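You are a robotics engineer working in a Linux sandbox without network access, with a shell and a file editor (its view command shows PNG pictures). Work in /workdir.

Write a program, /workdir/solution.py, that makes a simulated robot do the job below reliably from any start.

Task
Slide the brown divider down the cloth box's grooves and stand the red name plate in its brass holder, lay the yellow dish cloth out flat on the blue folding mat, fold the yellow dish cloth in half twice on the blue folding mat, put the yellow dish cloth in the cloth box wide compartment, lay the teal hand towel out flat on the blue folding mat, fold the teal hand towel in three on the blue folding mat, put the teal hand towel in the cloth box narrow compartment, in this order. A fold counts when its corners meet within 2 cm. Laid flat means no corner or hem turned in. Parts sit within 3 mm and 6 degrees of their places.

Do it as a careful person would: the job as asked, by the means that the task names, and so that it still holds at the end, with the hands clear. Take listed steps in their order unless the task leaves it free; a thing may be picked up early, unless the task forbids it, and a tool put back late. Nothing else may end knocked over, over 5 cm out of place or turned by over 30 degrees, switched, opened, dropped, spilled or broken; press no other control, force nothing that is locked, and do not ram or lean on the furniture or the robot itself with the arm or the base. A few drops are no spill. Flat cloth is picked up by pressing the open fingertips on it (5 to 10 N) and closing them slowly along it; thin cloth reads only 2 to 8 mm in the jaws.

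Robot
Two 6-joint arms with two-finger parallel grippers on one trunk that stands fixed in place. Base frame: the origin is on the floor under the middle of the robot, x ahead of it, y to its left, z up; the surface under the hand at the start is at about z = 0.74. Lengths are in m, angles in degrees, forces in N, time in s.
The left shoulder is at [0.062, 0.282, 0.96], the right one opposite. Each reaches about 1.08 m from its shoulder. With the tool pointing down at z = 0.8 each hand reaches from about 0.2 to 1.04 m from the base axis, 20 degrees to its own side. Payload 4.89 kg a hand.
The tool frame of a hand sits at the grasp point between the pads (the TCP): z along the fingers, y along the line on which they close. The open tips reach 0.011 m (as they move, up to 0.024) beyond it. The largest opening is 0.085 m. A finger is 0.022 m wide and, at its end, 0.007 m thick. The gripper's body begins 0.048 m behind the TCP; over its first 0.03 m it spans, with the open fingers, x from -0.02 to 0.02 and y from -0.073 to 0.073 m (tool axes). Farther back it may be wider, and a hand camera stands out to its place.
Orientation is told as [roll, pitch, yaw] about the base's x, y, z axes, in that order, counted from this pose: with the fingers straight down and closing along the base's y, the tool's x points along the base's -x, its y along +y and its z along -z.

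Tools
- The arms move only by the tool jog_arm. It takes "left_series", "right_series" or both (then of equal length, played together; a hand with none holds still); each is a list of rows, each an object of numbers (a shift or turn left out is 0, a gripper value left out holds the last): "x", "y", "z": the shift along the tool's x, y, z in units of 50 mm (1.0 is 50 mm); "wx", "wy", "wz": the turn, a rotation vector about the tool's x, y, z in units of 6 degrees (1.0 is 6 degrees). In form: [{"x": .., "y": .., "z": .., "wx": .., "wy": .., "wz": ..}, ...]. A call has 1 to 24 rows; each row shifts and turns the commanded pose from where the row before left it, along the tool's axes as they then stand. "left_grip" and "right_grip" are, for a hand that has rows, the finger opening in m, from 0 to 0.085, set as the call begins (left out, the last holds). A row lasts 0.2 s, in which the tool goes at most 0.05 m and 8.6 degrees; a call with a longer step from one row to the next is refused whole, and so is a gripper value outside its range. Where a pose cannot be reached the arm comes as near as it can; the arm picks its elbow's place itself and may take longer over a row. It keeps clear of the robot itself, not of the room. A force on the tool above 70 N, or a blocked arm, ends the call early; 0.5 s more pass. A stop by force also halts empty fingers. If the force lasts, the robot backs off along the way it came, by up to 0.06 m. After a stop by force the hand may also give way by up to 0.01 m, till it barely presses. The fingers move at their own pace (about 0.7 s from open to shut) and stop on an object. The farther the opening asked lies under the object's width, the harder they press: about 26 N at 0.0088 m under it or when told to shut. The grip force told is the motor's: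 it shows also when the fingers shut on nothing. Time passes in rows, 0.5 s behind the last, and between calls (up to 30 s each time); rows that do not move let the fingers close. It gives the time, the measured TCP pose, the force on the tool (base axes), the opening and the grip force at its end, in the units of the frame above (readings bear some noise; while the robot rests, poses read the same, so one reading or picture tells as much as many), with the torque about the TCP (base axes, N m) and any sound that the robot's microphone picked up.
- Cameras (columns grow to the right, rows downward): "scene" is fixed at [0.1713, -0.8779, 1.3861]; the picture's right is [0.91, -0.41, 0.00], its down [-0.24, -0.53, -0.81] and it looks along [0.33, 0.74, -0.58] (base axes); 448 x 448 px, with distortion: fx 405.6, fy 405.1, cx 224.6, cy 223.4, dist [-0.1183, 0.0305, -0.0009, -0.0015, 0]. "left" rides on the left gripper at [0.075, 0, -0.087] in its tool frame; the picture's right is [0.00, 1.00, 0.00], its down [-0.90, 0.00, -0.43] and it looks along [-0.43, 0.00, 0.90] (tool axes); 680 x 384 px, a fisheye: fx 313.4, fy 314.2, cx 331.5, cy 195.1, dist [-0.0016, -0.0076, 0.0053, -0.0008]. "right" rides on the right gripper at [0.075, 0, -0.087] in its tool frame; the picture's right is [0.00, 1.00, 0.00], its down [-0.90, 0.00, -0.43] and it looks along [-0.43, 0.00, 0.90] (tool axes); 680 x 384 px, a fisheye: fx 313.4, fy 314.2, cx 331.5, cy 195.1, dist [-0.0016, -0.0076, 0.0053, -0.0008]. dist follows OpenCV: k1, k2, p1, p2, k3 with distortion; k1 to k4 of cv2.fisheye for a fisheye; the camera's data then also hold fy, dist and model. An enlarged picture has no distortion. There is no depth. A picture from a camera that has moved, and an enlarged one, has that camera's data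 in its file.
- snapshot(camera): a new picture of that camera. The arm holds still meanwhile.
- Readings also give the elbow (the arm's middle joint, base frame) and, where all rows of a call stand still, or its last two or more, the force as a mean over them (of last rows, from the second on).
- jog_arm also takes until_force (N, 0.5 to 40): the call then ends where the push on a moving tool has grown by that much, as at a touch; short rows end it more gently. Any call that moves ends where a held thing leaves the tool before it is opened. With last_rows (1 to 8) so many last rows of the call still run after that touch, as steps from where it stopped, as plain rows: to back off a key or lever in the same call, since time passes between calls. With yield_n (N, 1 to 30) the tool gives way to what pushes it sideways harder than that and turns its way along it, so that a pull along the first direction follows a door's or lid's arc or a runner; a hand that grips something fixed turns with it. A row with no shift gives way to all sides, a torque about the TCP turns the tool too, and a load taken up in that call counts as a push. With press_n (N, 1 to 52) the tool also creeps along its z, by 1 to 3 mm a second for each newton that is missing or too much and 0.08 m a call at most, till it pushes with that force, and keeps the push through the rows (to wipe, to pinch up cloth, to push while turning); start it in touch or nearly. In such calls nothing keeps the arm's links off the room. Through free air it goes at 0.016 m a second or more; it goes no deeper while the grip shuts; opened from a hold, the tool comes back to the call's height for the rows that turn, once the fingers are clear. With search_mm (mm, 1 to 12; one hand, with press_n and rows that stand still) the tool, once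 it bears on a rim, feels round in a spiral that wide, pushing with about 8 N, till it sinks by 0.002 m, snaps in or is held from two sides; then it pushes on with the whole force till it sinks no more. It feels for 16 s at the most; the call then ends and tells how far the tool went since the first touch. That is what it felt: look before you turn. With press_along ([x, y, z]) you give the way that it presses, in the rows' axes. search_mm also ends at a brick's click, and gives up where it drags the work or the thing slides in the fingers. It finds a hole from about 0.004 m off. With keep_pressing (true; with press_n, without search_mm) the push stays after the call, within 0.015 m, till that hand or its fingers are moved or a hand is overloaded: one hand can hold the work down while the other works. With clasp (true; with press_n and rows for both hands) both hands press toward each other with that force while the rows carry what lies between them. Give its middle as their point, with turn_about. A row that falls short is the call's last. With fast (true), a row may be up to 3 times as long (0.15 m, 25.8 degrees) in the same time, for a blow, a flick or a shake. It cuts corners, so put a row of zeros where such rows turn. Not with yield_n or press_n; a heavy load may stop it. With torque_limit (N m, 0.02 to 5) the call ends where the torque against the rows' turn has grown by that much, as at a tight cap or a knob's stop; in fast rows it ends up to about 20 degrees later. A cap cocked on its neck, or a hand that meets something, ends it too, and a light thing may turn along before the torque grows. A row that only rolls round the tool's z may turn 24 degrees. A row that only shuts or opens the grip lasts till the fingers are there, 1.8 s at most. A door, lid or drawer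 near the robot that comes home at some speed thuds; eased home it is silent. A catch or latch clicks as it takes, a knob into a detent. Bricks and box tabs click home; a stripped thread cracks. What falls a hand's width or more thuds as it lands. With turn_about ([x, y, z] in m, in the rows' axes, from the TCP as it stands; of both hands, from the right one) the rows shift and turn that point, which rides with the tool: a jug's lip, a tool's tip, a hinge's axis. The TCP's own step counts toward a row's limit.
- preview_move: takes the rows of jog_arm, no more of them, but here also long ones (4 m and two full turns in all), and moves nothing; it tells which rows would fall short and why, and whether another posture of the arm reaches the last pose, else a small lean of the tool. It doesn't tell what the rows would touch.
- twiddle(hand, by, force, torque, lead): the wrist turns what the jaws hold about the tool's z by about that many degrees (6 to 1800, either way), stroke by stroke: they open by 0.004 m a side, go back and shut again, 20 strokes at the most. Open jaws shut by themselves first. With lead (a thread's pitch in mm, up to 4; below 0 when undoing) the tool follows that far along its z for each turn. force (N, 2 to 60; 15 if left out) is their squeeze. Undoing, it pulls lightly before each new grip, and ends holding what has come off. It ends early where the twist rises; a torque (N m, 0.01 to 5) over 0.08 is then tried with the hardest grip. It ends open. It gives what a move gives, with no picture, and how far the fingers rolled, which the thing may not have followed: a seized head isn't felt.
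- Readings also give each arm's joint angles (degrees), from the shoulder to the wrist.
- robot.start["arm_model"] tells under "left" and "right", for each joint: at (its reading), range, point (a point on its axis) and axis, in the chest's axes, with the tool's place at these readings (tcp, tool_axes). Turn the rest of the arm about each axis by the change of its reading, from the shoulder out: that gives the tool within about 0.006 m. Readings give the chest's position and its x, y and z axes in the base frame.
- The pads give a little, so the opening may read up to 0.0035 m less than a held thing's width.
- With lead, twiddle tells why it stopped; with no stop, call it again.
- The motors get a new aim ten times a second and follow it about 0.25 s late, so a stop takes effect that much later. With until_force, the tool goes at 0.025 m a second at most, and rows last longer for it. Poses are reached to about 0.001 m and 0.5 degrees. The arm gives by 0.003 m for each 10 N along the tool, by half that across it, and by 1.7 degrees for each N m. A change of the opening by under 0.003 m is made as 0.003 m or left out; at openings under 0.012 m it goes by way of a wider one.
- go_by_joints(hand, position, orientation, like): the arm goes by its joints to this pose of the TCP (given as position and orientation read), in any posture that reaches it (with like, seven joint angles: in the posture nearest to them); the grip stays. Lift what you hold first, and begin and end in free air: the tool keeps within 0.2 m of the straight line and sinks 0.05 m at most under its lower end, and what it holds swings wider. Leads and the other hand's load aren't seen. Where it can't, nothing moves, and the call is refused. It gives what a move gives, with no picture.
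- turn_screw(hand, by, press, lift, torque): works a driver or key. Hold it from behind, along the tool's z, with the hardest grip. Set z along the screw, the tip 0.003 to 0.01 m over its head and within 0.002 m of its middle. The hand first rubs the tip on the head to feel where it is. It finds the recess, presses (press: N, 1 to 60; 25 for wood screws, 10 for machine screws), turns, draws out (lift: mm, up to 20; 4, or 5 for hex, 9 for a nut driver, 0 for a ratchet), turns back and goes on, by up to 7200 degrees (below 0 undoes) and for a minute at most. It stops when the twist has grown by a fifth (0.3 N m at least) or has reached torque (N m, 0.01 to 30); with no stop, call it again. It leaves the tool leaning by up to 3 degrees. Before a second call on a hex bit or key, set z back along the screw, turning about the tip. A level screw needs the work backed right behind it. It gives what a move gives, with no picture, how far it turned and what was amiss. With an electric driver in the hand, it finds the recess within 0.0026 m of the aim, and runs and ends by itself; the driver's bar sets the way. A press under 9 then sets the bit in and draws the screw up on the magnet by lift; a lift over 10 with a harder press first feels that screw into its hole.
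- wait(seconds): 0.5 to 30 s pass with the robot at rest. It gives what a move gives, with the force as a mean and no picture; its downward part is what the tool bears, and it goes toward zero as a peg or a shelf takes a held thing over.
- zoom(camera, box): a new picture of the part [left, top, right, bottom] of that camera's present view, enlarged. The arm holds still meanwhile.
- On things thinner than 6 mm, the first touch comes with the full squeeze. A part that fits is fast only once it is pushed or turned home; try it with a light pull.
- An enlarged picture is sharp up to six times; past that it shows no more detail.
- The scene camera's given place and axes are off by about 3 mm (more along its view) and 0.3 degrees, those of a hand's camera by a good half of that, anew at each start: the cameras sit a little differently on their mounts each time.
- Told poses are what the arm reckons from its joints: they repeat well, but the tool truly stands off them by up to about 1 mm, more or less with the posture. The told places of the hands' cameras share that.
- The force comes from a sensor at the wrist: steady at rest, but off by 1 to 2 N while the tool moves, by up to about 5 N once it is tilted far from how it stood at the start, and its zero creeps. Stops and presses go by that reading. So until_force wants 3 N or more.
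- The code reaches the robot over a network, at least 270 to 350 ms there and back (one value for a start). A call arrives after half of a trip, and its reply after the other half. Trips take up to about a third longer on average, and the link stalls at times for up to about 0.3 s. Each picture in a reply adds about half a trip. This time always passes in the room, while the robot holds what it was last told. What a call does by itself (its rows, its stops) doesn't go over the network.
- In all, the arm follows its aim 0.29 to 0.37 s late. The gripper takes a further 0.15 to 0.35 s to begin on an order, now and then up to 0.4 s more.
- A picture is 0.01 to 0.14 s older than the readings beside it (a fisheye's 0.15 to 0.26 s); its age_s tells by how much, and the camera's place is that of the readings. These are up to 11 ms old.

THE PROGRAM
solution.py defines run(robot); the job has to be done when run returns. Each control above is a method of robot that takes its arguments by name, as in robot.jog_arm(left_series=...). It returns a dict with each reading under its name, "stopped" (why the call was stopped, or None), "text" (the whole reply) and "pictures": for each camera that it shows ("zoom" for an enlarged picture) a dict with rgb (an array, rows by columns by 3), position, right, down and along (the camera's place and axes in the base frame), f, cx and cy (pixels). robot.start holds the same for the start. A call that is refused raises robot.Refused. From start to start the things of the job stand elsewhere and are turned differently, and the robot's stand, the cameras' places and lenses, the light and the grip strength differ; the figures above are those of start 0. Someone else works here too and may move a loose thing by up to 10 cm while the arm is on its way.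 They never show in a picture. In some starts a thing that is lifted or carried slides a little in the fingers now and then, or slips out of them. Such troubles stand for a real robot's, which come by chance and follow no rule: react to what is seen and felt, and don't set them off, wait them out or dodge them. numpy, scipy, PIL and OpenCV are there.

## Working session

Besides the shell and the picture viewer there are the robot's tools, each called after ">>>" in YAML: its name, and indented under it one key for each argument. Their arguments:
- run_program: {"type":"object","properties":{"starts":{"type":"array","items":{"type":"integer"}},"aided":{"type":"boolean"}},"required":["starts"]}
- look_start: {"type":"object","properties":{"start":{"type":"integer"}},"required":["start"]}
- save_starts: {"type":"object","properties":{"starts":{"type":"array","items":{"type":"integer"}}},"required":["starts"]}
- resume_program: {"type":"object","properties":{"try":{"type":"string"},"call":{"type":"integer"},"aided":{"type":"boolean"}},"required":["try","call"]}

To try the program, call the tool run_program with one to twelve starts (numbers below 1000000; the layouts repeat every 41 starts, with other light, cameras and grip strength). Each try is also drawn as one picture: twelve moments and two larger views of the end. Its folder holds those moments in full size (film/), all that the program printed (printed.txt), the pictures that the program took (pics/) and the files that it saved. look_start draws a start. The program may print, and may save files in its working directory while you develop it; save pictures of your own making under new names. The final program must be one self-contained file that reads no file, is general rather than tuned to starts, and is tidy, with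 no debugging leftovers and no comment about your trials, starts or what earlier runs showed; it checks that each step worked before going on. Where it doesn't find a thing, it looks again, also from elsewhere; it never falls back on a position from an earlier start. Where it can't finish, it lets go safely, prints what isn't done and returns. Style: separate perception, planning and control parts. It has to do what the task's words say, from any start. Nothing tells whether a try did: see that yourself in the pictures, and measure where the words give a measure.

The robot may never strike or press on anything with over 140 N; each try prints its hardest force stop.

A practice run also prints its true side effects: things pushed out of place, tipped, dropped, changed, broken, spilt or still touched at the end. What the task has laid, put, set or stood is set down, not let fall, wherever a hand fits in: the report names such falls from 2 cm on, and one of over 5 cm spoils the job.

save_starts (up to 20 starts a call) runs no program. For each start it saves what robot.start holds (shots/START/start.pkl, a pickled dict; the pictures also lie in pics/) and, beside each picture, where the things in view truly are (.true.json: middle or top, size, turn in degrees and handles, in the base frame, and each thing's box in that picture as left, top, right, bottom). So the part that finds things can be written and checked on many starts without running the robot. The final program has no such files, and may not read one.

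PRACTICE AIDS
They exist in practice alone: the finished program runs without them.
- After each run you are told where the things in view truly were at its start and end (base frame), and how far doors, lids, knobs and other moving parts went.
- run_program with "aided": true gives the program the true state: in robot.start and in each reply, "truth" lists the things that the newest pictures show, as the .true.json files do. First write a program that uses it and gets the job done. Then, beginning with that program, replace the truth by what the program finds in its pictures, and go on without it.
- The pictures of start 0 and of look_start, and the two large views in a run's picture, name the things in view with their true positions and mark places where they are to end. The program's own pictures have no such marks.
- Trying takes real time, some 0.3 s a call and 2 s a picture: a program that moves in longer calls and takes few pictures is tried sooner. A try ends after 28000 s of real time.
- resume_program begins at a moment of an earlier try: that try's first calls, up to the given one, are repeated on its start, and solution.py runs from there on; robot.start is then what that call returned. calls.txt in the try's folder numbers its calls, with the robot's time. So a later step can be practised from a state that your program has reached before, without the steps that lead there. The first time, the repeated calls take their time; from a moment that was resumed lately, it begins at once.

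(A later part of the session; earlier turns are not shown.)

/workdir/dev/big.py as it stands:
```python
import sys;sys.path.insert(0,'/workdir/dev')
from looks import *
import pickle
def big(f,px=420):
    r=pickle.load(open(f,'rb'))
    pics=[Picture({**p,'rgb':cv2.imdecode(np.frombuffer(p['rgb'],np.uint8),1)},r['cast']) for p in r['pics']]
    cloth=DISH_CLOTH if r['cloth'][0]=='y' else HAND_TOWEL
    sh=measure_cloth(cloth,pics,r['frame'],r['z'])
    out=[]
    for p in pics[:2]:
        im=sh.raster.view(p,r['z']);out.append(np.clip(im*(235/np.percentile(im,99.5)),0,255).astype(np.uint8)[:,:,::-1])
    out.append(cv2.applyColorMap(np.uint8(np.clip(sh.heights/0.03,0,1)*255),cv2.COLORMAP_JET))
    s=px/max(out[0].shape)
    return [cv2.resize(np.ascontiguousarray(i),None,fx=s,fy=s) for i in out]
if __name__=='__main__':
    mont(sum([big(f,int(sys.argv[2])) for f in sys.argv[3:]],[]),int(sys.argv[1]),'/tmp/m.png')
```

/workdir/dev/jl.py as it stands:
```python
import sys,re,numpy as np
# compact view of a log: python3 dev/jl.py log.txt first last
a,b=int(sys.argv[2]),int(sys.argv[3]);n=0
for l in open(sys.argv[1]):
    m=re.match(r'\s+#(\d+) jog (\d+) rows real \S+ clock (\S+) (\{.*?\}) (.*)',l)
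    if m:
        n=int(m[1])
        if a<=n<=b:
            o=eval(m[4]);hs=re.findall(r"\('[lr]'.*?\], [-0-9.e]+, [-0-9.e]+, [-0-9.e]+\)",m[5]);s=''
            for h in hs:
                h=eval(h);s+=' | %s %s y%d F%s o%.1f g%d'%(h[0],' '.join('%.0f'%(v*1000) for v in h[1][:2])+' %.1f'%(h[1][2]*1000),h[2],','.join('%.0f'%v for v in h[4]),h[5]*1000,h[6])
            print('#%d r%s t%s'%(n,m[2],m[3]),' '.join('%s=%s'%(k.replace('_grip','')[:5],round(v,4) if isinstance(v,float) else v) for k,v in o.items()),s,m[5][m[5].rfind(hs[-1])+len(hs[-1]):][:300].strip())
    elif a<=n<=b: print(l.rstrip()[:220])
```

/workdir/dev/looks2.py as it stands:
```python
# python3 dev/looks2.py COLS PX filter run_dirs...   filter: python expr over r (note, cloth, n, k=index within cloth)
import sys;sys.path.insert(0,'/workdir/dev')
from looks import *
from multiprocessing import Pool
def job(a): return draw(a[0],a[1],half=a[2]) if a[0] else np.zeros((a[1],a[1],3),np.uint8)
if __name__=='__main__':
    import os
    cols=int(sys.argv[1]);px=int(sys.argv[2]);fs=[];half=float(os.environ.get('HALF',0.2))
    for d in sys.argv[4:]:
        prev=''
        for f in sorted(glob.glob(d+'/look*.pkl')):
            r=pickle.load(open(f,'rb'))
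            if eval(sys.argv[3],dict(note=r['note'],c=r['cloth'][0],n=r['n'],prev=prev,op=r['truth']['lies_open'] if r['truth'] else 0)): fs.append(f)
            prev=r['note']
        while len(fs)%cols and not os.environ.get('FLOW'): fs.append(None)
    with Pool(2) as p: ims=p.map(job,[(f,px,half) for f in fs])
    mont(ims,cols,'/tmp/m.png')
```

>>> run_program:
  starts: [0,1,7,3,2,5,9,8,10,12,15,16]
  aided: true

```text
start 0: the program ran to its end; ended at 287 s after 137 calls; force stops 1, the hardest at 70 N; side effects: none; picture: runs/030_start0/film.png
truly, at the start (base frame, m): brown divider middle [0.751, -0.1, 0.768], turned -98.0 degrees; red name plate middle [0.81, -0.108, 0.781], turned -98.0 degrees; yellow dish cloth middle [0.49, 0.266, 0.76], its own corners [[0.451, 0.293, 0.741], [0.48, 0.198, 0.747], [0.558, 0.242, 0.741], [0.505, 0.369, 0.741]], 23% lying open; blue folding mat top [0.52, -0.03, 0.742], turned -90.0 degrees; cloth box wide compartment top [0.587, -0.38, 0.746], turned -90.0 degrees; teal hand towel middle [0.691, 0.291, 0.754], its own corners [[0.685, 0.426, 0.741], [0.767, 0.296, 0.741], [0.752, 0.17, 0.747], [0.609, 0.3, 0.741]], 43% lying open; cloth box narrow compartment top [0.433, -0.38, 0.746], turned -90.0 degrees; cloth box middle [0.535, -0.38, 0.758], turned -90.0 degrees; slotted rest middle [0.781, -0.104, 0.749], turned -98.0 degrees
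truly, at the end (base frame, m): brown divider middle [0.751, -0.1, 0.768], turned -98.0 degrees; red name plate middle [0.81, -0.108, 0.781], turned -98.0 degrees; yellow dish cloth middle [0.473, -0.063, 0.754], its own corners [[0.463, 0.087, 0.743], [0.573, 0.0, 0.743], [0.532, -0.114, 0.743], [0.469, -0.159, 0.743]], 33% lying open; blue folding mat top [0.52, -0.03, 0.742], turned -90.0 degrees; cloth box wide compartment top [0.587, -0.38, 0.746], turned -90.0 degrees; teal hand towel middle [0.691, 0.291, 0.754], its own corners [[0.685, 0.426, 0.741], [0.767, 0.296, 0.741], [0.752, 0.17, 0.747], [0.609, 0.3, 0.741]], 43% lying open; cloth box narrow compartment top [0.433, -0.38, 0.746], turned -90.0 degrees

start 1: the program ran to its end; ended at 282 s after 144 calls; force stops 0; side effects: none; picture: runs/030_start1/film.png
truly, at the start (base frame, m): brown divider middle [0.774, -0.19, 0.768], turned -85.0 degrees; red name plate middle [0.833, -0.185, 0.781], turned -85.0 degrees; yellow dish cloth middle [0.484, 0.157, 0.757], its own corners [[0.466, 0.166, 0.741], [0.444, 0.1, 0.743], [0.569, 0.157, 0.741], [0.481, 0.259, 0.741]], 23% lying open; blue folding mat top [0.52, -0.13, 0.742], turned -90.0 degrees; cloth box wide compartment top [0.587, -0.48, 0.746], turned -90.0 degrees; teal hand towel middle [0.7, 0.173, 0.756], its own corners [[0.721, 0.269, 0.759], [0.763, 0.196, 0.741], [0.786, 0.088, 0.741], [0.601, 0.127, 0.742]], 38% lying open; cloth box narrow compartment top [0.433, -0.48, 0.746], turned -90.0 degrees; cloth box middle [0.535, -0.48, 0.758], turned -90.0 degrees; slotted rest middle [0.804, -0.187, 0.749], turned -85.0 degrees
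truly, at the end (base frame, m): brown divider middle [0.774, -0.19, 0.768], turned -85.0 degrees; red name plate middle [0.833, -0.185, 0.781], turned -85.0 degrees; yellow dish cloth middle [0.484, 0.157, 0.757], its own corners [[0.466, 0.166, 0.741], [0.444, 0.1, 0.743], [0.569, 0.157, 0.741], [0.481, 0.259, 0.741]], 23% lying open; blue folding mat top [0.52, -0.13, 0.742], turned -90.0 degrees; cloth box wide compartment top [0.588, -0.48, 0.746], turned -90.0 degrees; teal hand towel middle [0.425, -0.485, 0.752], its own corners [[0.402, -0.349, 0.748], [0.403, -0.557, 0.747], [0.462, -0.596, 0.747], [0.443, -0.367, 0.758]], 37% lying open; cloth box narrow compartment top [0.434, -0.48, 0.746], turned -90.0 degrees; cloth box middle [0.535, -0.48, 0.758], turned -90.0 degrees
truly, parts that move: number thirty-four staff locker door turns from 0 (shut) to 92 (open) degrees: 0 at the start, 0 to 0 on the way, 0 at the end

start 7: the program ran to its end; ended at 237 s after 105 calls; force stops 0; side effects: none; picture: runs/030_start7/film.png
truly, at the start (base frame, m): brown divider middle [0.764, -0.137, 0.768], turned -82.0 degrees; red name plate middle [0.823, -0.129, 0.781], turned -82.0 degrees; yellow dish cloth middle [0.465, 0.197, 0.76], its own corners [[0.442, 0.217, 0.741], [0.45, 0.134, 0.741], [0.519, 0.186, 0.741], [0.449, 0.303, 0.741]], 25% lying open; blue folding mat top [0.52, -0.08, 0.742], turned -90.0 degrees; cloth box wide compartment top [0.587, -0.43, 0.746], turned -90.0 degrees; teal hand towel middle [0.685, 0.207, 0.754], its own corners [[0.764, 0.254, 0.779], [0.758, 0.172, 0.741], [0.714, 0.081, 0.743], [0.553, 0.208, 0.741]], 45% lying open; cloth box narrow compartment top [0.433, -0.43, 0.746],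 turned -90.0 degrees; cloth box middle [0.535, -0.43, 0.758], turned -90.0 degrees; slotted rest middle [0.794, -0.133, 0.749], turned -82.0 degrees
truly, at the end (base frame, m): brown divider middle [0.764, -0.137, 0.768], turned -82.0 degrees; red name plate middle [0.823, -0.129, 0.781], turned -82.0 degrees; yellow dish cloth middle [0.474, -0.11, 0.755], its own corners [[0.471, -0.184, 0.753], [0.388, -0.005, 0.759], [0.424, -0.195, 0.743], [0.608, -0.159, 0.743]], 29% lying open; blue folding mat top [0.52, -0.08, 0.742], turned -90.0 degrees; cloth box wide compartment top [0.587, -0.43, 0.746], turned -90.0 degrees; teal hand towel middle [0.684, 0.21, 0.753], its own corners [[0.759, 0.255, 0.782], [0.758, 0.172, 0.741], [0.714, 0.081, 0.743], [0.548, 0.239, 0.743]], 49% lying open; cloth box narrow compartment top [0.433, -0.43, 0.746], turned -90.0 degrees

start 3: the program ran to its end; ended at 214 s after 95 calls; force stops 0; side effects: none; picture: runs/030_start3/film.png
truly, at the start (base frame, m): brown divider middle [0.828, -0.113, 0.768], turned -93.0 degrees; red name plate middle [0.888, -0.116, 0.781], turned -93.0 degrees; yellow dish cloth middle [0.572, 0.214, 0.756], its own corners [[0.544, 0.204, 0.741], [0.568, 0.14, 0.741], [0.624, 0.221, 0.741], [0.513, 0.308, 0.741]], 29% lying open; blue folding mat top [0.62, -0.13, 0.742], turned -90.0 degrees; cloth box wide compartment top [0.687, -0.48, 0.746], turned -90.0 degrees; teal hand towel middle [0.795, 0.177, 0.755], its own corners [[0.855, 0.257, 0.754], [0.864, 0.179, 0.741], [0.845, 0.062, 0.747], [0.692, 0.166, 0.741]], 36% lying open; cloth box narrow compartment top [0.533, -0.48, 0.746], turned -90.0 degrees; cloth box middle [0.635, -0.48, 0.758],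 turned -90.0 degrees; slotted rest middle [0.858, -0.114, 0.749], turned -93.0 degrees
truly, at the end (base frame, m): brown divider middle [0.828, -0.113, 0.768], turned -93.0 degrees; red name plate middle [0.888, -0.116, 0.781], turned -93.0 degrees; yellow dish cloth middle [0.572, 0.214, 0.756], its own corners [[0.544, 0.204, 0.741], [0.568, 0.14, 0.741], [0.624, 0.221, 0.741], [0.513, 0.308, 0.741]], 29% lying open; blue folding mat top [0.62, -0.13, 0.742], turned -90.0 degrees; cloth box wide compartment top [0.687, -0.48, 0.746], turned -90.0 degrees; teal hand towel middle [0.599, -0.152, 0.746], its own corners [[0.528, -0.029, 0.743], [0.698, -0.032, 0.743], [0.697, -0.277, 0.748], [0.532, -0.266, 0.743]], 67% lying open; cloth box narrow compartment top [0.533, -0.48, 0.746], turned -90.0 degrees

start 2: the program ran to its end; ended at 303 s after 135 calls; force stops 0; side effects: none; picture: runs/030_start2/film.png
truly, at the start (base frame, m): brown divider middle [0.935, -0.202, 0.768], turned -84.0 degrees; red name plate middle [0.994, -0.196, 0.781], turned -84.0 degrees; yellow dish cloth middle [0.603, 0.25, 0.759], its own corners [[0.589, 0.253, 0.741], [0.593, 0.186, 0.741], [0.683, 0.245, 0.741], [0.572, 0.336, 0.741]], 21% lying open; blue folding mat top [0.67, -0.08, 0.742], turned -90.0 degrees; cloth box wide compartment top [0.738, -0.43, 0.746], turned -90.0 degrees; teal hand towel middle [0.812, 0.205, 0.752], its own corners [[0.891, 0.285, 0.773], [0.884, 0.178, 0.741], [0.848, 0.086, 0.743], [0.694, 0.232, 0.742]], 44% lying open; cloth box narrow compartment top [0.584, -0.43, 0.746], turned -90.0 degrees; cloth box middle [0.685, -0.43, 0.758], turned -90.0 degrees
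truly, at the end (base frame, m): brown divider middle [0.935, -0.202, 0.768], turned -84.0 degrees; red name plate middle [0.994, -0.196, 0.781], turned -84.0 degrees; yellow dish cloth middle [0.562, -0.091, 0.735], its own corners [[0.707, 0.045, 0.743], [0.467, 0.056, 0.685], [0.466, -0.227, 0.671], [0.692, -0.238, 0.743]], 81% lying open; blue folding mat top [0.67, -0.08, 0.742], turned -90.0 degrees; cloth box wide compartment top [0.738, -0.43, 0.746], turned -90.0 degrees; teal hand towel middle [0.812, 0.205, 0.752], its own corners [[0.891, 0.285, 0.773], [0.884, 0.178, 0.741], [0.848, 0.086, 0.743], [0.694, 0.232, 0.742]], 44% lying open; cloth box narrow compartment top [0.584, -0.43, 0.746], turned -90.0 degrees

start 5: the program ran to its end; ended at 227 s after 105 calls; force stops 0; side effects: none; picture: runs/030_start5/film.png
truly, at the start (base frame, m): brown divider middle [0.912, -0.01, 0.768], turned -105.0 degrees; red name plate middle [0.97, -0.026, 0.781], turned -105.0 degrees; yellow dish cloth middle [0.588, 0.305, 0.759], its own corners [[0.575, 0.319, 0.741], [0.546, 0.243, 0.743], [0.653, 0.286, 0.741], [0.567, 0.398, 0.741]], 23% lying open; blue folding mat top [0.67, 0.02, 0.742], turned -90.0 degrees; cloth box wide compartment top [0.738, -0.33, 0.746], turned -90.0 degrees; teal hand towel middle [0.805, 0.332, 0.752], its own corners [[0.843, 0.42, 0.762], [0.876, 0.336, 0.741], [0.869, 0.218, 0.743], [0.71, 0.331, 0.742]], 40% lying open; cloth box narrow compartment top [0.584, -0.33, 0.746], turned -90.0 degrees; cloth box middle [0.685, -0.33, 0.758], turned -90.0 degrees; slotted rest middle [0.941, -0.018, 0.749], turned -105.0 degrees
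truly, at the end (base frame, m): brown divider middle [0.912, -0.01, 0.768], turned -105.0 degrees; red name plate middle [0.97, -0.026, 0.781], turned -105.0 degrees; yellow dish cloth middle [0.588, 0.305, 0.759], its own corners [[0.575, 0.319, 0.741], [0.546, 0.243, 0.743], [0.652, 0.285, 0.741], [0.567, 0.398, 0.741]], 23% lying open; blue folding mat top [0.67, 0.02, 0.742], turned -90.0 degrees; cloth box wide compartment top [0.738, -0.33, 0.746], turned -90.0 degrees; teal hand towel middle [0.646, -0.006, 0.746], its own corners [[0.574, 0.119, 0.744], [0.751, 0.113, 0.745], [0.744, -0.129, 0.756], [0.569, -0.122, 0.751]], 71% lying open; cloth box narrow compartment top [0.584, -0.33, 0.746], turned -90.0 degrees; cloth box middle [0.685, -0.33, 0.758], turned -90.0 degrees

start 9: the program ran to its end; ended at 247 s after 112 calls; force stops 0; side effects: none; picture: runs/030_start9/film.png
truly, at the start (base frame, m): brown divider middle [0.821, 0.02, 0.768], turned -111.0 degrees; red name plate middle [0.877, -0.001, 0.781], turned -111.0 degrees; yellow dish cloth middle [0.506, 0.377, 0.757], its own corners [[0.476, 0.396, 0.741], [0.47, 0.305, 0.742], [0.559, 0.352, 0.741], [0.497, 0.486, 0.741]], 25% lying open; blue folding mat top [0.57, 0.07, 0.742], turned -90.0 degrees; cloth box wide compartment top [0.637, -0.28, 0.746], turned -90.0 degrees; teal hand towel middle [0.691, 0.378, 0.751], its own corners [[0.706, 0.512, 0.741], [0.777, 0.406, 0.741], [0.765, 0.269, 0.747], [0.593, 0.314, 0.743]], 46% lying open; cloth box narrow compartment top [0.483, -0.28, 0.746], turned -90.0 degrees; cloth box middle [0.585, -0.28, 0.758], turned -90.0 degrees; slotted rest middle [0.849, 0.009, 0.749], turned -111.0 degrees
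truly, at the end (base frame, m): brown divider middle [0.821, 0.02, 0.768], turned -111.0 degrees; red name plate middle [0.877, -0.001, 0.781], turned -111.0 degrees; yellow dish cloth middle [0.64, 0.055, 0.758], its own corners [[0.597, 0.143, 0.743], [0.679, -0.012, 0.743], [0.546, 0.057, 0.745], [0.7, 0.129, 0.749]], 25% lying open; blue folding mat top [0.57, 0.07, 0.742], turned -90.0 degrees; cloth box wide compartment top [0.637, -0.28, 0.746], turned -90.0 degrees; teal hand towel middle [0.691, 0.378, 0.751], its own corners [[0.706, 0.512, 0.741], [0.777, 0.406, 0.741], [0.765, 0.269, 0.747], [0.593, 0.314, 0.743]], 46% lying open; cloth box narrow compartment top [0.483, -0.28, 0.746], turned -90.0 degrees; cloth box middle [0.585, -0.28, 0.758], turned -90.0 degrees

start 8: the program ran to its end; ended at 216 s after 104 calls; force stops 1, the hardest at 70 N; side effects: none; picture: runs/030_start8/film.png
truly, at the start (base frame, m): brown divider middle [0.778, -0.01, 0.768], turned -101.0 degrees; red name plate middle [0.836, -0.022, 0.781], turned -101.0 degrees; yellow dish cloth middle [0.464, 0.339, 0.758], its own corners [[0.44, 0.352, 0.742], [0.445, 0.272, 0.742], [0.525, 0.312, 0.741], [0.449, 0.438, 0.743]], 26% lying open; blue folding mat top [0.52, 0.02, 0.742], turned -90.0 degrees; cloth box wide compartment top [0.587, -0.33, 0.746], turned -90.0 degrees; teal hand towel middle [0.724, 0.315, 0.751], its own corners [[0.783, 0.433, 0.741], [0.807, 0.295, 0.741], [0.774, 0.198, 0.741], [0.61, 0.273, 0.741]], 48% lying open; cloth box narrow compartment top [0.433, -0.33, 0.746], turned -90.0 degrees; cloth box middle [0.535, -0.33, 0.758], turned -90.0 degrees; slotted rest middle [0.807, -0.016, 0.749], turned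 -101.0 degrees
truly, at the end (base frame, m): brown divider middle [0.778, -0.01, 0.768], turned -101.0 degrees; red name plate middle [0.836, -0.022, 0.781], turned -101.0 degrees; yellow dish cloth middle [0.464, 0.339, 0.758], its own corners [[0.44, 0.352, 0.742], [0.445, 0.272, 0.742], [0.525, 0.312, 0.741], [0.449, 0.438, 0.743]], 26% lying open; blue folding mat top [0.52, 0.02, 0.742], turned -90.0 degrees; cloth box wide compartment top [0.587, -0.33, 0.746], turned -90.0 degrees; teal hand towel middle [0.473, 0.016, 0.753], its own corners [[0.58, 0.126, 0.744], [0.42, 0.073, 0.743], [0.41, -0.089, 0.743], [0.445, 0.04, 0.768]], 34% lying open; cloth box narrow compartment top [0.433, -0.33, 0.746], turned -90.0 degrees; cloth box middle [0.535, -0.33, 0.758], turned -90.0 degrees

start 10: the program ran to its end; ended at 231 s after 106 calls; force stops 0; side effects: none; picture: runs/030_start10/film.png
truly, at the start (base frame, m): brown divider middle [0.89, -0.24, 0.768], turned -78.0 degrees; red name plate middle [0.948, -0.227, 0.781], turned -78.0 degrees; yellow dish cloth middle [0.542, 0.169, 0.758], its own corners [[0.509, 0.177, 0.741], [0.522, 0.103, 0.741], [0.607, 0.163, 0.741], [0.497, 0.255, 0.741]], 27% lying open; blue folding mat top [0.62, -0.13, 0.742], turned -90.0 degrees; cloth box wide compartment top [0.688, -0.48, 0.746], turned -90.0 degrees; teal hand towel middle [0.755, 0.181, 0.753], its own corners [[0.821, 0.256, 0.769], [0.831, 0.164, 0.741], [0.796, 0.063, 0.745], [0.633, 0.168, 0.744]], 43% lying open; cloth box narrow compartment top [0.534, -0.48, 0.746], turned -90.0 degrees; cloth box middle [0.635, -0.48, 0.758], turned -90.0 degrees
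truly, at the end (base frame, m): brown divider middle [0.89, -0.24, 0.768], turned -78.0 degrees; red name plate middle [0.948, -0.227, 0.781], turned -78.0 degrees; yellow dish cloth middle [0.545, -0.149, 0.751], its own corners [[0.611, -0.279, 0.761], [0.615, -0.028, 0.746], [0.586, -0.01, 0.743], [0.556, -0.293, 0.743]], 34% lying open; blue folding mat top [0.62, -0.13, 0.742], turned -90.0 degrees; cloth box wide compartment top [0.688, -0.48, 0.746], turned -90.0 degrees; teal hand towel middle [0.698, -0.072, 0.751], its own corners [[0.727, -0.113, 0.743], [0.666, -0.013, 0.743], [0.728, -0.21, 0.744], [0.584, -0.101, 0.746]], 41% lying open; cloth box narrow compartment top [0.534, -0.48, 0.746], turned -90.0 degrees

start 12: the program ran to its end; ended at 303 s after 140 calls; force stops 0; side effects: none; picture: runs/030_start12/film.png
truly, at the start (base frame, m): brown divider middle [0.808, -0.116, 0.768], turned -100.0 degrees; red name plate middle [0.867, -0.126, 0.781], turned -100.0 degrees; yellow dish cloth middle [0.509, 0.216, 0.758], its own corners [[0.483, 0.225, 0.741], [0.497, 0.145, 0.743], [0.55, 0.218, 0.741], [0.48, 0.315, 0.741]], 27% lying open; blue folding mat top [0.57, -0.13, 0.742], turned -90.0 degrees; cloth box wide compartment top [0.638, -0.48, 0.746], turned -90.0 degrees; teal hand towel middle [0.75, 0.147, 0.752], its own corners [[0.802, 0.275, 0.741], [0.84, 0.135, 0.741], [0.791, 0.028, 0.742], [0.613, 0.142, 0.743]], 51% lying open; cloth box narrow compartment top [0.484, -0.48, 0.746], turned -90.0 degrees; cloth box middle [0.585, -0.48, 0.758], turned -90.0 degrees
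truly, at the end (base frame, m): brown divider middle [0.808, -0.116, 0.768], turned -100.0 degrees; red name plate middle [0.867, -0.126, 0.781], turned -100.0 degrees; yellow dish cloth middle [0.509, 0.216, 0.758], its own corners [[0.483, 0.225, 0.741], [0.497, 0.145, 0.743], [0.55, 0.218, 0.741], [0.48, 0.315, 0.741]], 27% lying open; blue folding mat top [0.57, -0.13, 0.742], turned -90.0 degrees; cloth box wide compartment top [0.638, -0.48, 0.746], turned -90.0 degrees; teal hand towel middle [0.565, -0.147, 0.745], its own corners [[0.687, -0.029, 0.743], [0.672, -0.273, 0.743], [0.47, -0.271, 0.743], [0.467, -0.029, 0.743]], 85% lying open; cloth box narrow compartment top [0.484, -0.48, 0.746], turned -90.0 degrees

start 15: the program ran to its end; ended at 235 s after 108 calls; force stops 0; side effects: none; picture: runs/030_start15/film.png
truly, at the start (base frame, m): brown divider middle [0.897, -0.043, 0.768], turned -99.0 degrees; red name plate middle [0.956, -0.053, 0.781], turned -99.0 degrees; yellow dish cloth middle [0.604, 0.373, 0.759], its own corners [[0.575, 0.387, 0.741], [0.58, 0.303, 0.747], [0.661, 0.351, 0.741], [0.6, 0.488, 0.744]], 27% lying open; blue folding mat top [0.67, 0.02, 0.742], turned -90.0 degrees; cloth box wide compartment top [0.737, -0.33, 0.746], turned -90.0 degrees; teal hand towel middle [0.825, 0.358, 0.754], its own corners [[0.909, 0.399, 0.766], [0.888, 0.319, 0.741], [0.845, 0.237, 0.759], [0.698, 0.373, 0.744]], 42% lying open; cloth box narrow compartment top [0.583, -0.33, 0.746], turned -90.0 degrees; cloth box middle [0.685, -0.33, 0.758], turned -90.0 degrees
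truly, at the end (base frame, m): brown divider middle [0.897, -0.043, 0.768], turned -99.0 degrees; red name plate middle [0.956, -0.053, 0.781], turned -99.0 degrees; yellow dish cloth middle [0.642, 0.006, 0.747], its own corners [[0.555, 0.141, 0.743], [0.756, 0.145, 0.751], [0.771, -0.128, 0.746], [0.565, -0.133, 0.758]], 72% lying open; blue folding mat top [0.67, 0.02, 0.742], turned -90.0 degrees; cloth box wide compartment top [0.737, -0.33, 0.746], turned -90.0 degrees; teal hand towel middle [0.825, 0.358, 0.754], its own corners [[0.909, 0.399, 0.766], [0.888, 0.319, 0.741], [0.845, 0.237, 0.759], [0.698, 0.374, 0.744]], 42% lying open; cloth box narrow compartment top [0.583, -0.33, 0.746], turned -90.0 degrees; cloth box middle [0.685, -0.33, 0.758], turned -90.0 degrees
truly, parts that move: broom cupboard door turns from 0 (shut) to 108 (open) degrees: 0 at the start, 0 to 0 on the way, 0 at the end

start 16: the program ran to its end; ended at 281 s after 136 calls; force stops 0; side effects: none; picture: runs/030_start16/film.png
truly, at the start (base frame, m): brown divider middle [0.796, -0.121, 0.768], turned -85.0 degrees; red name plate middle [0.856, -0.115, 0.781], turned -85.0 degrees; yellow dish cloth middle [0.479, 0.261, 0.76], its own corners [[0.456, 0.268, 0.741], [0.475, 0.191, 0.744], [0.548, 0.264, 0.741], [0.439, 0.358, 0.741]], 25% lying open; blue folding mat top [0.57, -0.03, 0.742], turned -90.0 degrees; cloth box wide compartment top [0.637, -0.38, 0.746], turned -90.0 degrees; teal hand towel middle [0.75, 0.245, 0.751], its own corners [[0.802, 0.373, 0.741], [0.844, 0.238, 0.741], [0.794, 0.113, 0.741], [0.612, 0.24, 0.741]], 54% lying open; cloth box narrow compartment top [0.483, -0.38, 0.746], turned -90.0 degrees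; cloth box middle [0.585, -0.38, 0.758], turned -90.0 degrees; slotted rest middle [0.826, -0.118, 0.749], turned -85.0 degrees
truly, at the end (base frame, m): brown divider middle [0.796, -0.121, 0.768], turned -85.0 degrees; red name plate middle [0.856, -0.115, 0.781], turned -85.0 degrees; yellow dish cloth middle [0.479, 0.261, 0.76], its own corners [[0.456, 0.268, 0.741], [0.475, 0.191, 0.744], [0.548, 0.264, 0.741], [0.439, 0.358, 0.741]], 25% lying open; blue folding mat top [0.57, -0.03, 0.742], turned -90.0 degrees; cloth box wide compartment top [0.637, -0.38, 0.746], turned -90.0 degrees; teal hand towel middle [0.617, -0.045, 0.749], its own corners [[0.686, 0.067, 0.743], [0.657, -0.169, 0.747], [0.496, -0.136, 0.751], [0.584, 0.093, 0.743]], 57% lying open; cloth box narrow compartment top [0.483, -0.38, 0.746], turned -90.0 degrees
```

```bash
cd /workdir; HALF=0.22 python3 dev/looks2.py 11 150 "c=='y'" runs/030_start*; cp /tmp/m.png /tmp/m1.png; HALF=0.2 python3 dev/looks2.py 11 150 "c=='t'" runs/030_start*; grep -h -E "70|above" runs/030_start{0,8}/log.txt | grep -i "force on" | cut -c1-420
```

```text
  #98 jog 14 rows real 11.2 clock 205.7 {'press_n': 3.0} ('l', [0.6258, 0.0817, 0.7424], -89.9, [0.1, 0.0], [0.1, 0.0, 1.3], 0.0, 20.9, -0.06) ('r', [0.6256, -0.1727, 0.7423], 90.2, [0.1, 0.0], [-1.8, 0.8, 2.9], 0.0, 19.4, -0.03) stopped in row 14 (right hand): the force on the tool passed its limit at 70 N (the readings are from after the stop); the commanded pose is now the measured one ['stops so far: 1, the harde
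  #32 jog 2 rows real 8.2 clock 64.1 {'right_grip': 0.0, 'left_grip': 0.0, 'press_n': 7.0} ('l', [0.5363, 0.1525, 0.7415], 62.2, [0.1, -0.0], [-0.8, 0.6, 1.9], 0.0, 18.5, -0.085) ('r', [0.5599, -0.1218, 0.7437], 84.0, [-0.8, -0.3], [-1.1, 0.4, 2.0], 0.0032, 23.9, 0.105) stopped in row 1 (left hand): the force on the tool passed its limit at 70 N (the readings are from after the stop); the commanded pose is now the me
```

View /tmp/m1.png

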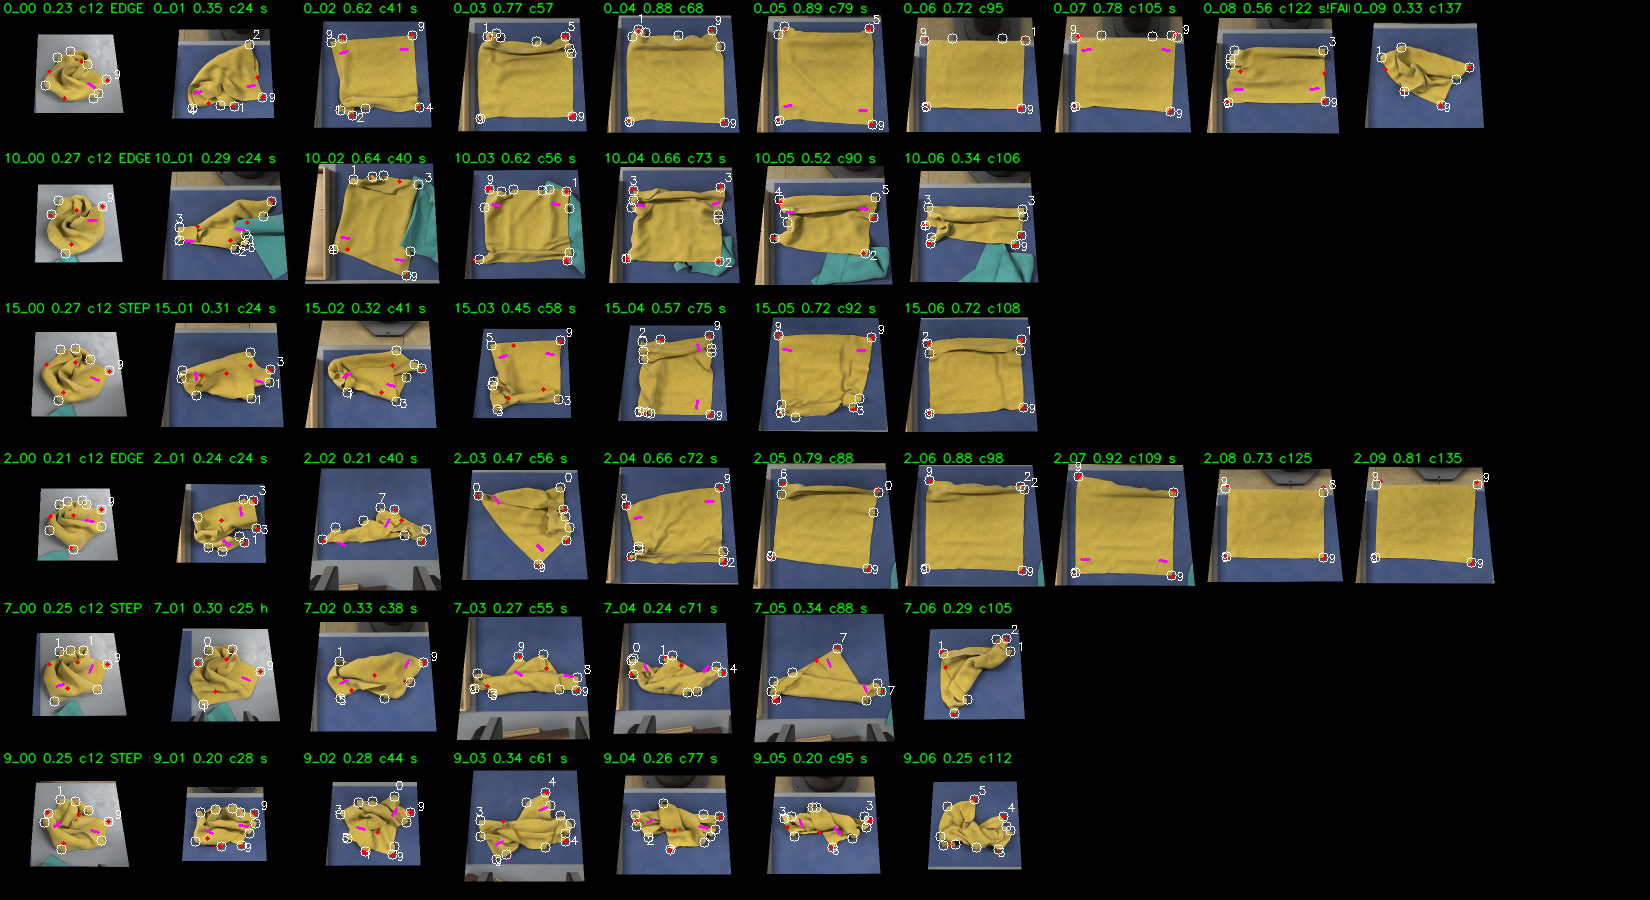

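View /tmp/m.png

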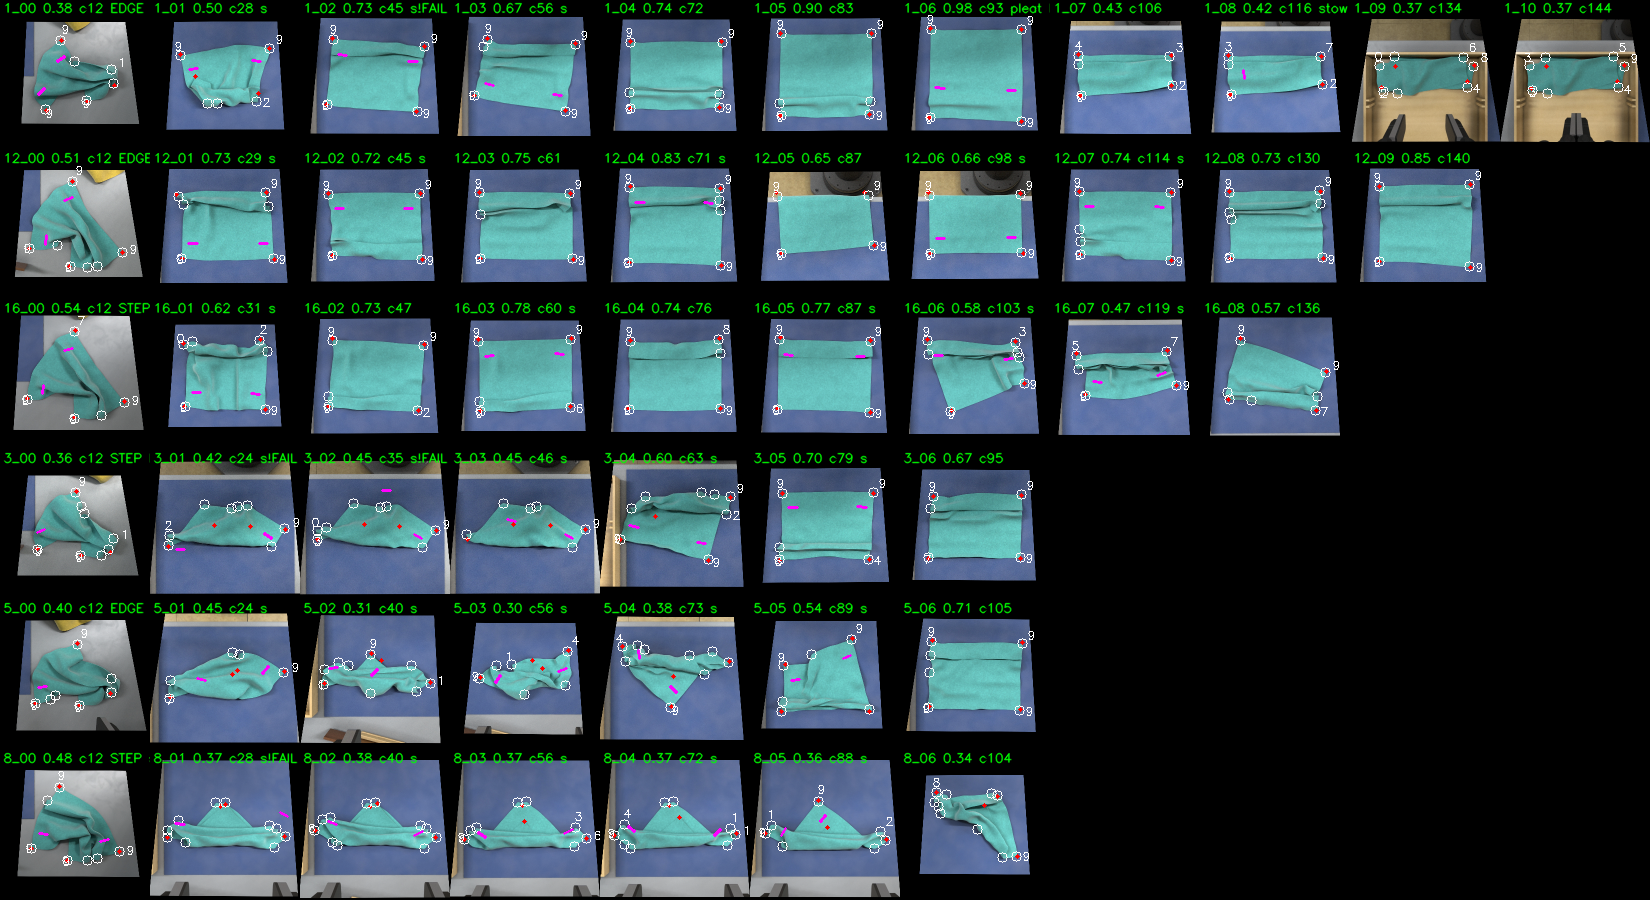

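```bash
cd /workdir && f(){ python3 dev/jl.py runs/030_start$1/log.txt $2 $3 | cut -c1-200 | grep -v NOTE | sed 's/area.*sd[^(]*//'; echo; }; f 12 85 92; grep "LOOK 6" runs/030_start12/log.txt | sed 's/area.*sd[^(]*//'; f 1 70 77; grep "LOOK 5" runs/030_start1/log.txt | sed 's/area.*sd[^(]*//'; f 2 123 129;  grep "LOOK 9" runs/030_start2/log.txt | sed 's/area.*sd[^(]*//'; f 16 74 81;  grep "LOOK 5" runs/030_start16/log.txt | sed 's/area.*sd[^(]*//'; grep -E "LOOK (6|7|8|9|10) " runs/030_start1/log.txt; python3 dev/big.py 6 250 runs/030_start1/look_0[789].pkl runs/030_start1/look_10.pkl
```

```text
#86 r3 t183.2   | r 535 -142 1169.9 y0 F1,-0,0 o48.3 g0 
LOOK 5 t call 87 ([[0.513, -0.003, 0.743], [0.534, -0.251, 0.743], [0.372, -0.266, 0.651], [0.371, -0.03, 0.633]], 0.65, 0.747)
#88 r15 t188.5 left=0.0 right=0.0  | l 499 -23 747.3 y-89 F1,-0,0 o0.0 g17 | r 519 -236 746.7 y89 F1,-0,0 o0.0 g21 
#89 r5 t190.5 press=3.0  | l 499 -23 744.1 y-89 F-0,-0,4 o0.0 g17 | r 519 -237 743.8 y89 F0,-1,0 o0.0 g21 
#90 r3 t192.1 press=3.0  | l 499 -23 744.2 y-89 F-0,-0,3 o0.0 g17 | r 519 -237 743.4 y89 F-0,-0,5 o0.0 g22 
#91 r18 t196.8 press=3.0  | l 676 -44 742.8 y-89 F-2,-0,3 o0.0 g17 | r 673 -259 741.6 y89 F0,-0,2 o0.0 g21 
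#92 r16 t201.1   | l 368 169 997.4 y0 F1,-1,-0 o0.0 g17 | r 620 -132 1156.8 y0 F-0,0,1 o0.0 g21 

LOOK 6 t call 98 ([[0.535, -0.007, 0.743], [0.537, -0.254, 0.743], [0.373, -0.258, 0.653], [0.377, -0.013, 0.651]], 0.66, 0.747)
#71 r3 t147.3   | r 483 -142 1171.4 y0 F-0,0,0 o47.7 g0 
LOOK 4 t call 72 ([[0.437, -0.028, 0.743], [0.437, -0.272, 0.745], [0.615, -0.272, 0.743], [0.612, -0.035, 0.743]], 0.74, 0.763)
#73 r15 t152.5 left=0.0 right=0.0  | l 452 -42 747.0 y-90 F-0,-0,0 o0.0 g25 | r 452 -257 746.9 y90 F-0,0,0 o0.0 g27 
#74 r5 t154.4 press=3.0  | l 452 -41 743.7 y-90 F-0,1,4 o0.0 g25 | r 452 -257 743.8 y90 F0,1,1 o0.0 g27 
#75 r3 t156.0 press=3.0  | l 452 -41 743.8 y-90 F-0,0,3 o0.0 g25 | r 452 -256 743.6 y90 F-0,1,2 o0.0 g27 
#76 r5 t158.0 press=3.0  | l 409 -44 743.9 y-89 F2,0,2 o0.0 g25 | r 409 -257 743.4 y89 F1,1,2 o0.0 g27 
#77 r16 t163.1   | l 315 169 997.5 y0 F-0,0,-0 o0.0 g25 | r 570 -130 1156.6 y0 F-0,1,-1 o0.0 g27 

LOOK 5 t call 83 ([[0.396, -0.03, 0.743], [0.394, -0.273, 0.744], [0.615, -0.272, 0.743], [0.612, -0.035, 0.743]], 0.9, 0.76)
#124 r3 t282.2   | r 614 -103 1171.1 y0 F0,-0,-0 o48.4 g0 
LOOK 8 y call 125 ([[0.678, 0.046, 0.743], [0.47, 0.044, 0.655], [0.465, -0.238, 0.658], [0.676, -0.24, 0.743]], 0.73, 0.748)
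#126 r16 t287.8 left=0.0 right=0.0  | l 662 27 747.9 y-90 F-0,0,0 o0.0 g27 | r 658 -228 747.2 y90 F-0,0,0 o0.0 g26 
#127 r5 t289.8 press=3.0  | l 662 28 743.7 y-90 F-1,0,4 o0.0 g27 | r 658 -228 743.1 y89 F-0,0,3 o0.0 g25 
#128 r14 t293.6 press=3.0  | l 792 31 742.0 y-90 F-2,-0,2 o0.0 g27 | r 793 -223 741.4 y90 F-3,-1,3 o0.0 g25 
#129 r16 t297.9   | l 467 221 999.2 y0 F-0,0,-0 o0.0 g27 | r 698 -91 1155.3 y0 F0,0,-0 o0.0 g25 

LOOK 9 y call 135 ([[0.707, 0.045, 0.743], [0.467, 0.056, 0.685], [0.466, -0.227, 0.671], [0.692, -0.238, 0.743]], 0.81, 0.749)
#75 r3 t155.3   | r 539 -44 1169.1 y0 F-0,-0,-0 o48.4 g0 
LOOK 4 t call 76 ([[0.652, 0.072, 0.743], [0.651, -0.173, 0.743], [0.47, -0.169, 0.744], [0.465, 0.069, 0.745]], 0.74, 0.768)
#77 r15 t160.7 left=0.0 right=0.0  | l 640 57 749.0 y-89 F0,-0,0 o0.0 g27 | r 640 -158 747.4 y89 F-0,-1,1 o0.0 g26 
#78 r5 t162.7 press=3.0  | l 640 57 744.1 y-89 F-0,-0,1 o0.0 g26 | r 639 -158 744.0 y89 F0,-1,1 o0.0 g27 
#79 r3 t164.3 press=3.0  | l 640 57 743.7 y-89 F-1,0,4 o0.0 g26 | r 640 -158 743.6 y89 F-0,-1,4 o0.0 g26 
#80 r4 t166.2 press=3.0  | l 676 59 743.9 y-89 F-1,-1,2 o0.0 g26 | r 678 -158 742.0 y90 F-1,0,0 o0.0 g26 
#81 r16 t170.4   | l 373 269 999.4 y0 F0,-0,-0 o0.0 g26 | r 623 -33 1158.2 y0 F-1,-1,-0 o0.0 g26 

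LOOK 5 t call 87 ([[0.676, 0.073, 0.743], [0.666, -0.173, 0.743], [0.478, -0.167, 0.748], [0.485, 0.075, 0.745]], 0.77, 0.76)
LOOK 6 t call 93 area 0.977 len [231. 249. 246. 243.] cd [0. 2. 2. 0.] sd [2. 1. 3. 1.] ([[0.396, -0.03, 0.743], [0.394, -0.273, 0.744], [0.632, -0.274, 0.743], [0.643, -0.031, 0.744]], 0.98, 0.757)
LOOK 7 t call 106 area 0.400 len [109. 241.  92. 245.] cd [2. 3. 7. 6.] sd [3. 5. 1. 5.] ([[0.413, -0.028, 0.743], [0.412, -0.275, 0.744], [0.52, -0.27, 0.743], [0.494, -0.026, 0.762]], 0.43, 0.766)
LOOK 8 t call 116 area 0.381 len [104. 240.  88. 245.] cd [2. 2. 9. 4.] sd [3. 7. 1. 4.] ([[0.413, -0.028, 0.743], [0.412, -0.275, 0.744], [0.516, -0.269, 0.743], [0.488, -0.025, 0.76]], 0.42, 0.767)
LOOK 9 t call 134 area 0.334 len [101. 247.  77. 223.] cd [20. 10. 15.  5.] sd [10.  9. 11.  8.] ([[0.402, -0.348, 0.748], [0.403, -0.557, 0.747], [0.46, -0.595, 0.747], [0.443, -0.367, 0.759]], 0.37, 0.768)
LOOK 10 t call 144 area 0.336 len [101. 248.  78. 224.] cd [22. 10. 18.  1.] sd [12. 10. 13. 12.] ([[0.402, -0.349, 0.748], [0.403, -0.557, 0.747], [0.462, -0.596, 0.747], [0.443, -0.367, 0.758]], 0.37, 0.767)
```

View /tmp/m.png

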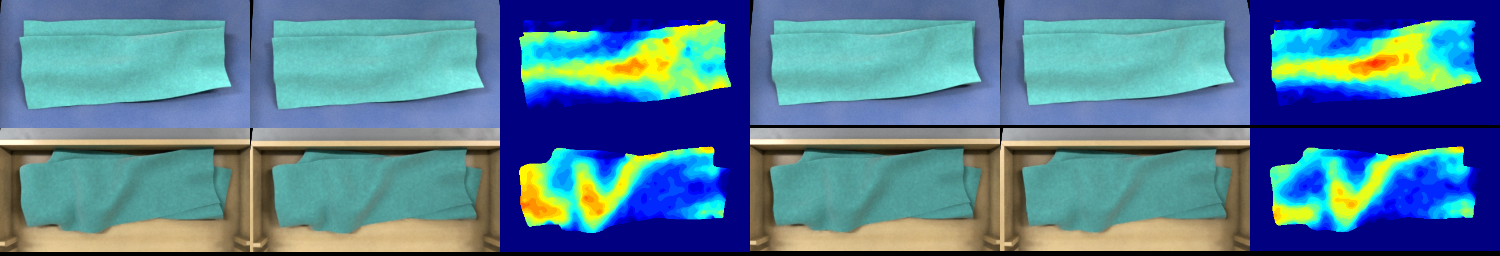

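```bash
cd /workdir && FLOW=1 HALF=0.21 python3 dev/looks2.py 10 160 "c=='y' and n<5" runs/020_start*; sed -n 10,92p dev/src_v1/26_plan_cloth.py | sed -n '1,40p'
```

```text
@dataclass
class Pinch:
    """A pinch across an edge: one finger stands on the cloth, `depth` inside it, the other just outside."""
    edge: np.ndarray
    inward: np.ndarray
    depth: float = 0.025
    layers: int = 1

    @property
    def point(self):
        return self.edge + self.depth * self.inward

    @property
    def yaw(self):
        return bearing(self.inward) + 90.0

    def poses(self, z=MAT_Z):
        """The pose with open fingers astride the edge, leaning so that both bear, and the pose once shut."""
        opening = self.depth + 0.007
        lean = -self.inward * np.degrees(0.7 * self.layers * LAYER / (opening + 0.007))
        shut = Pose(at_height(self.point, z + self.layers * LAYER), self.yaw, lean)
        return [replace(shut.shifted(-self.inward * opening / 2), opening=opening), shut]


def sweep_off(pose, way, length):
    """The pose to which opened fingers move on, wiping the pinched hem out flat."""
    return replace(pose.shifted(length * way, 0.004), opening=RELEASE_OPENING)


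def vertex_pinch(vertex, toward):
    """A pinch at a vertex, across the leg that points most nearly toward a place."""
    if vertex.angle > 125.0:
        return Pinch(vertex.point, vertex.inward, 0.028)
    way = int(np.argmax([leg @ (toward - vertex.point) for leg in vertex.legs]))
    inset = FINGER_HALF_WIDTH + 0.001 + 0.012 * ramp(vertex.angle, 85.0, 45.0)
    return Pinch(vertex.point + inset * vertex.legs[way], left_of(vertex.legs[way]) * (1, -1)[way])


def opening_pairs(cloth, shape):
```

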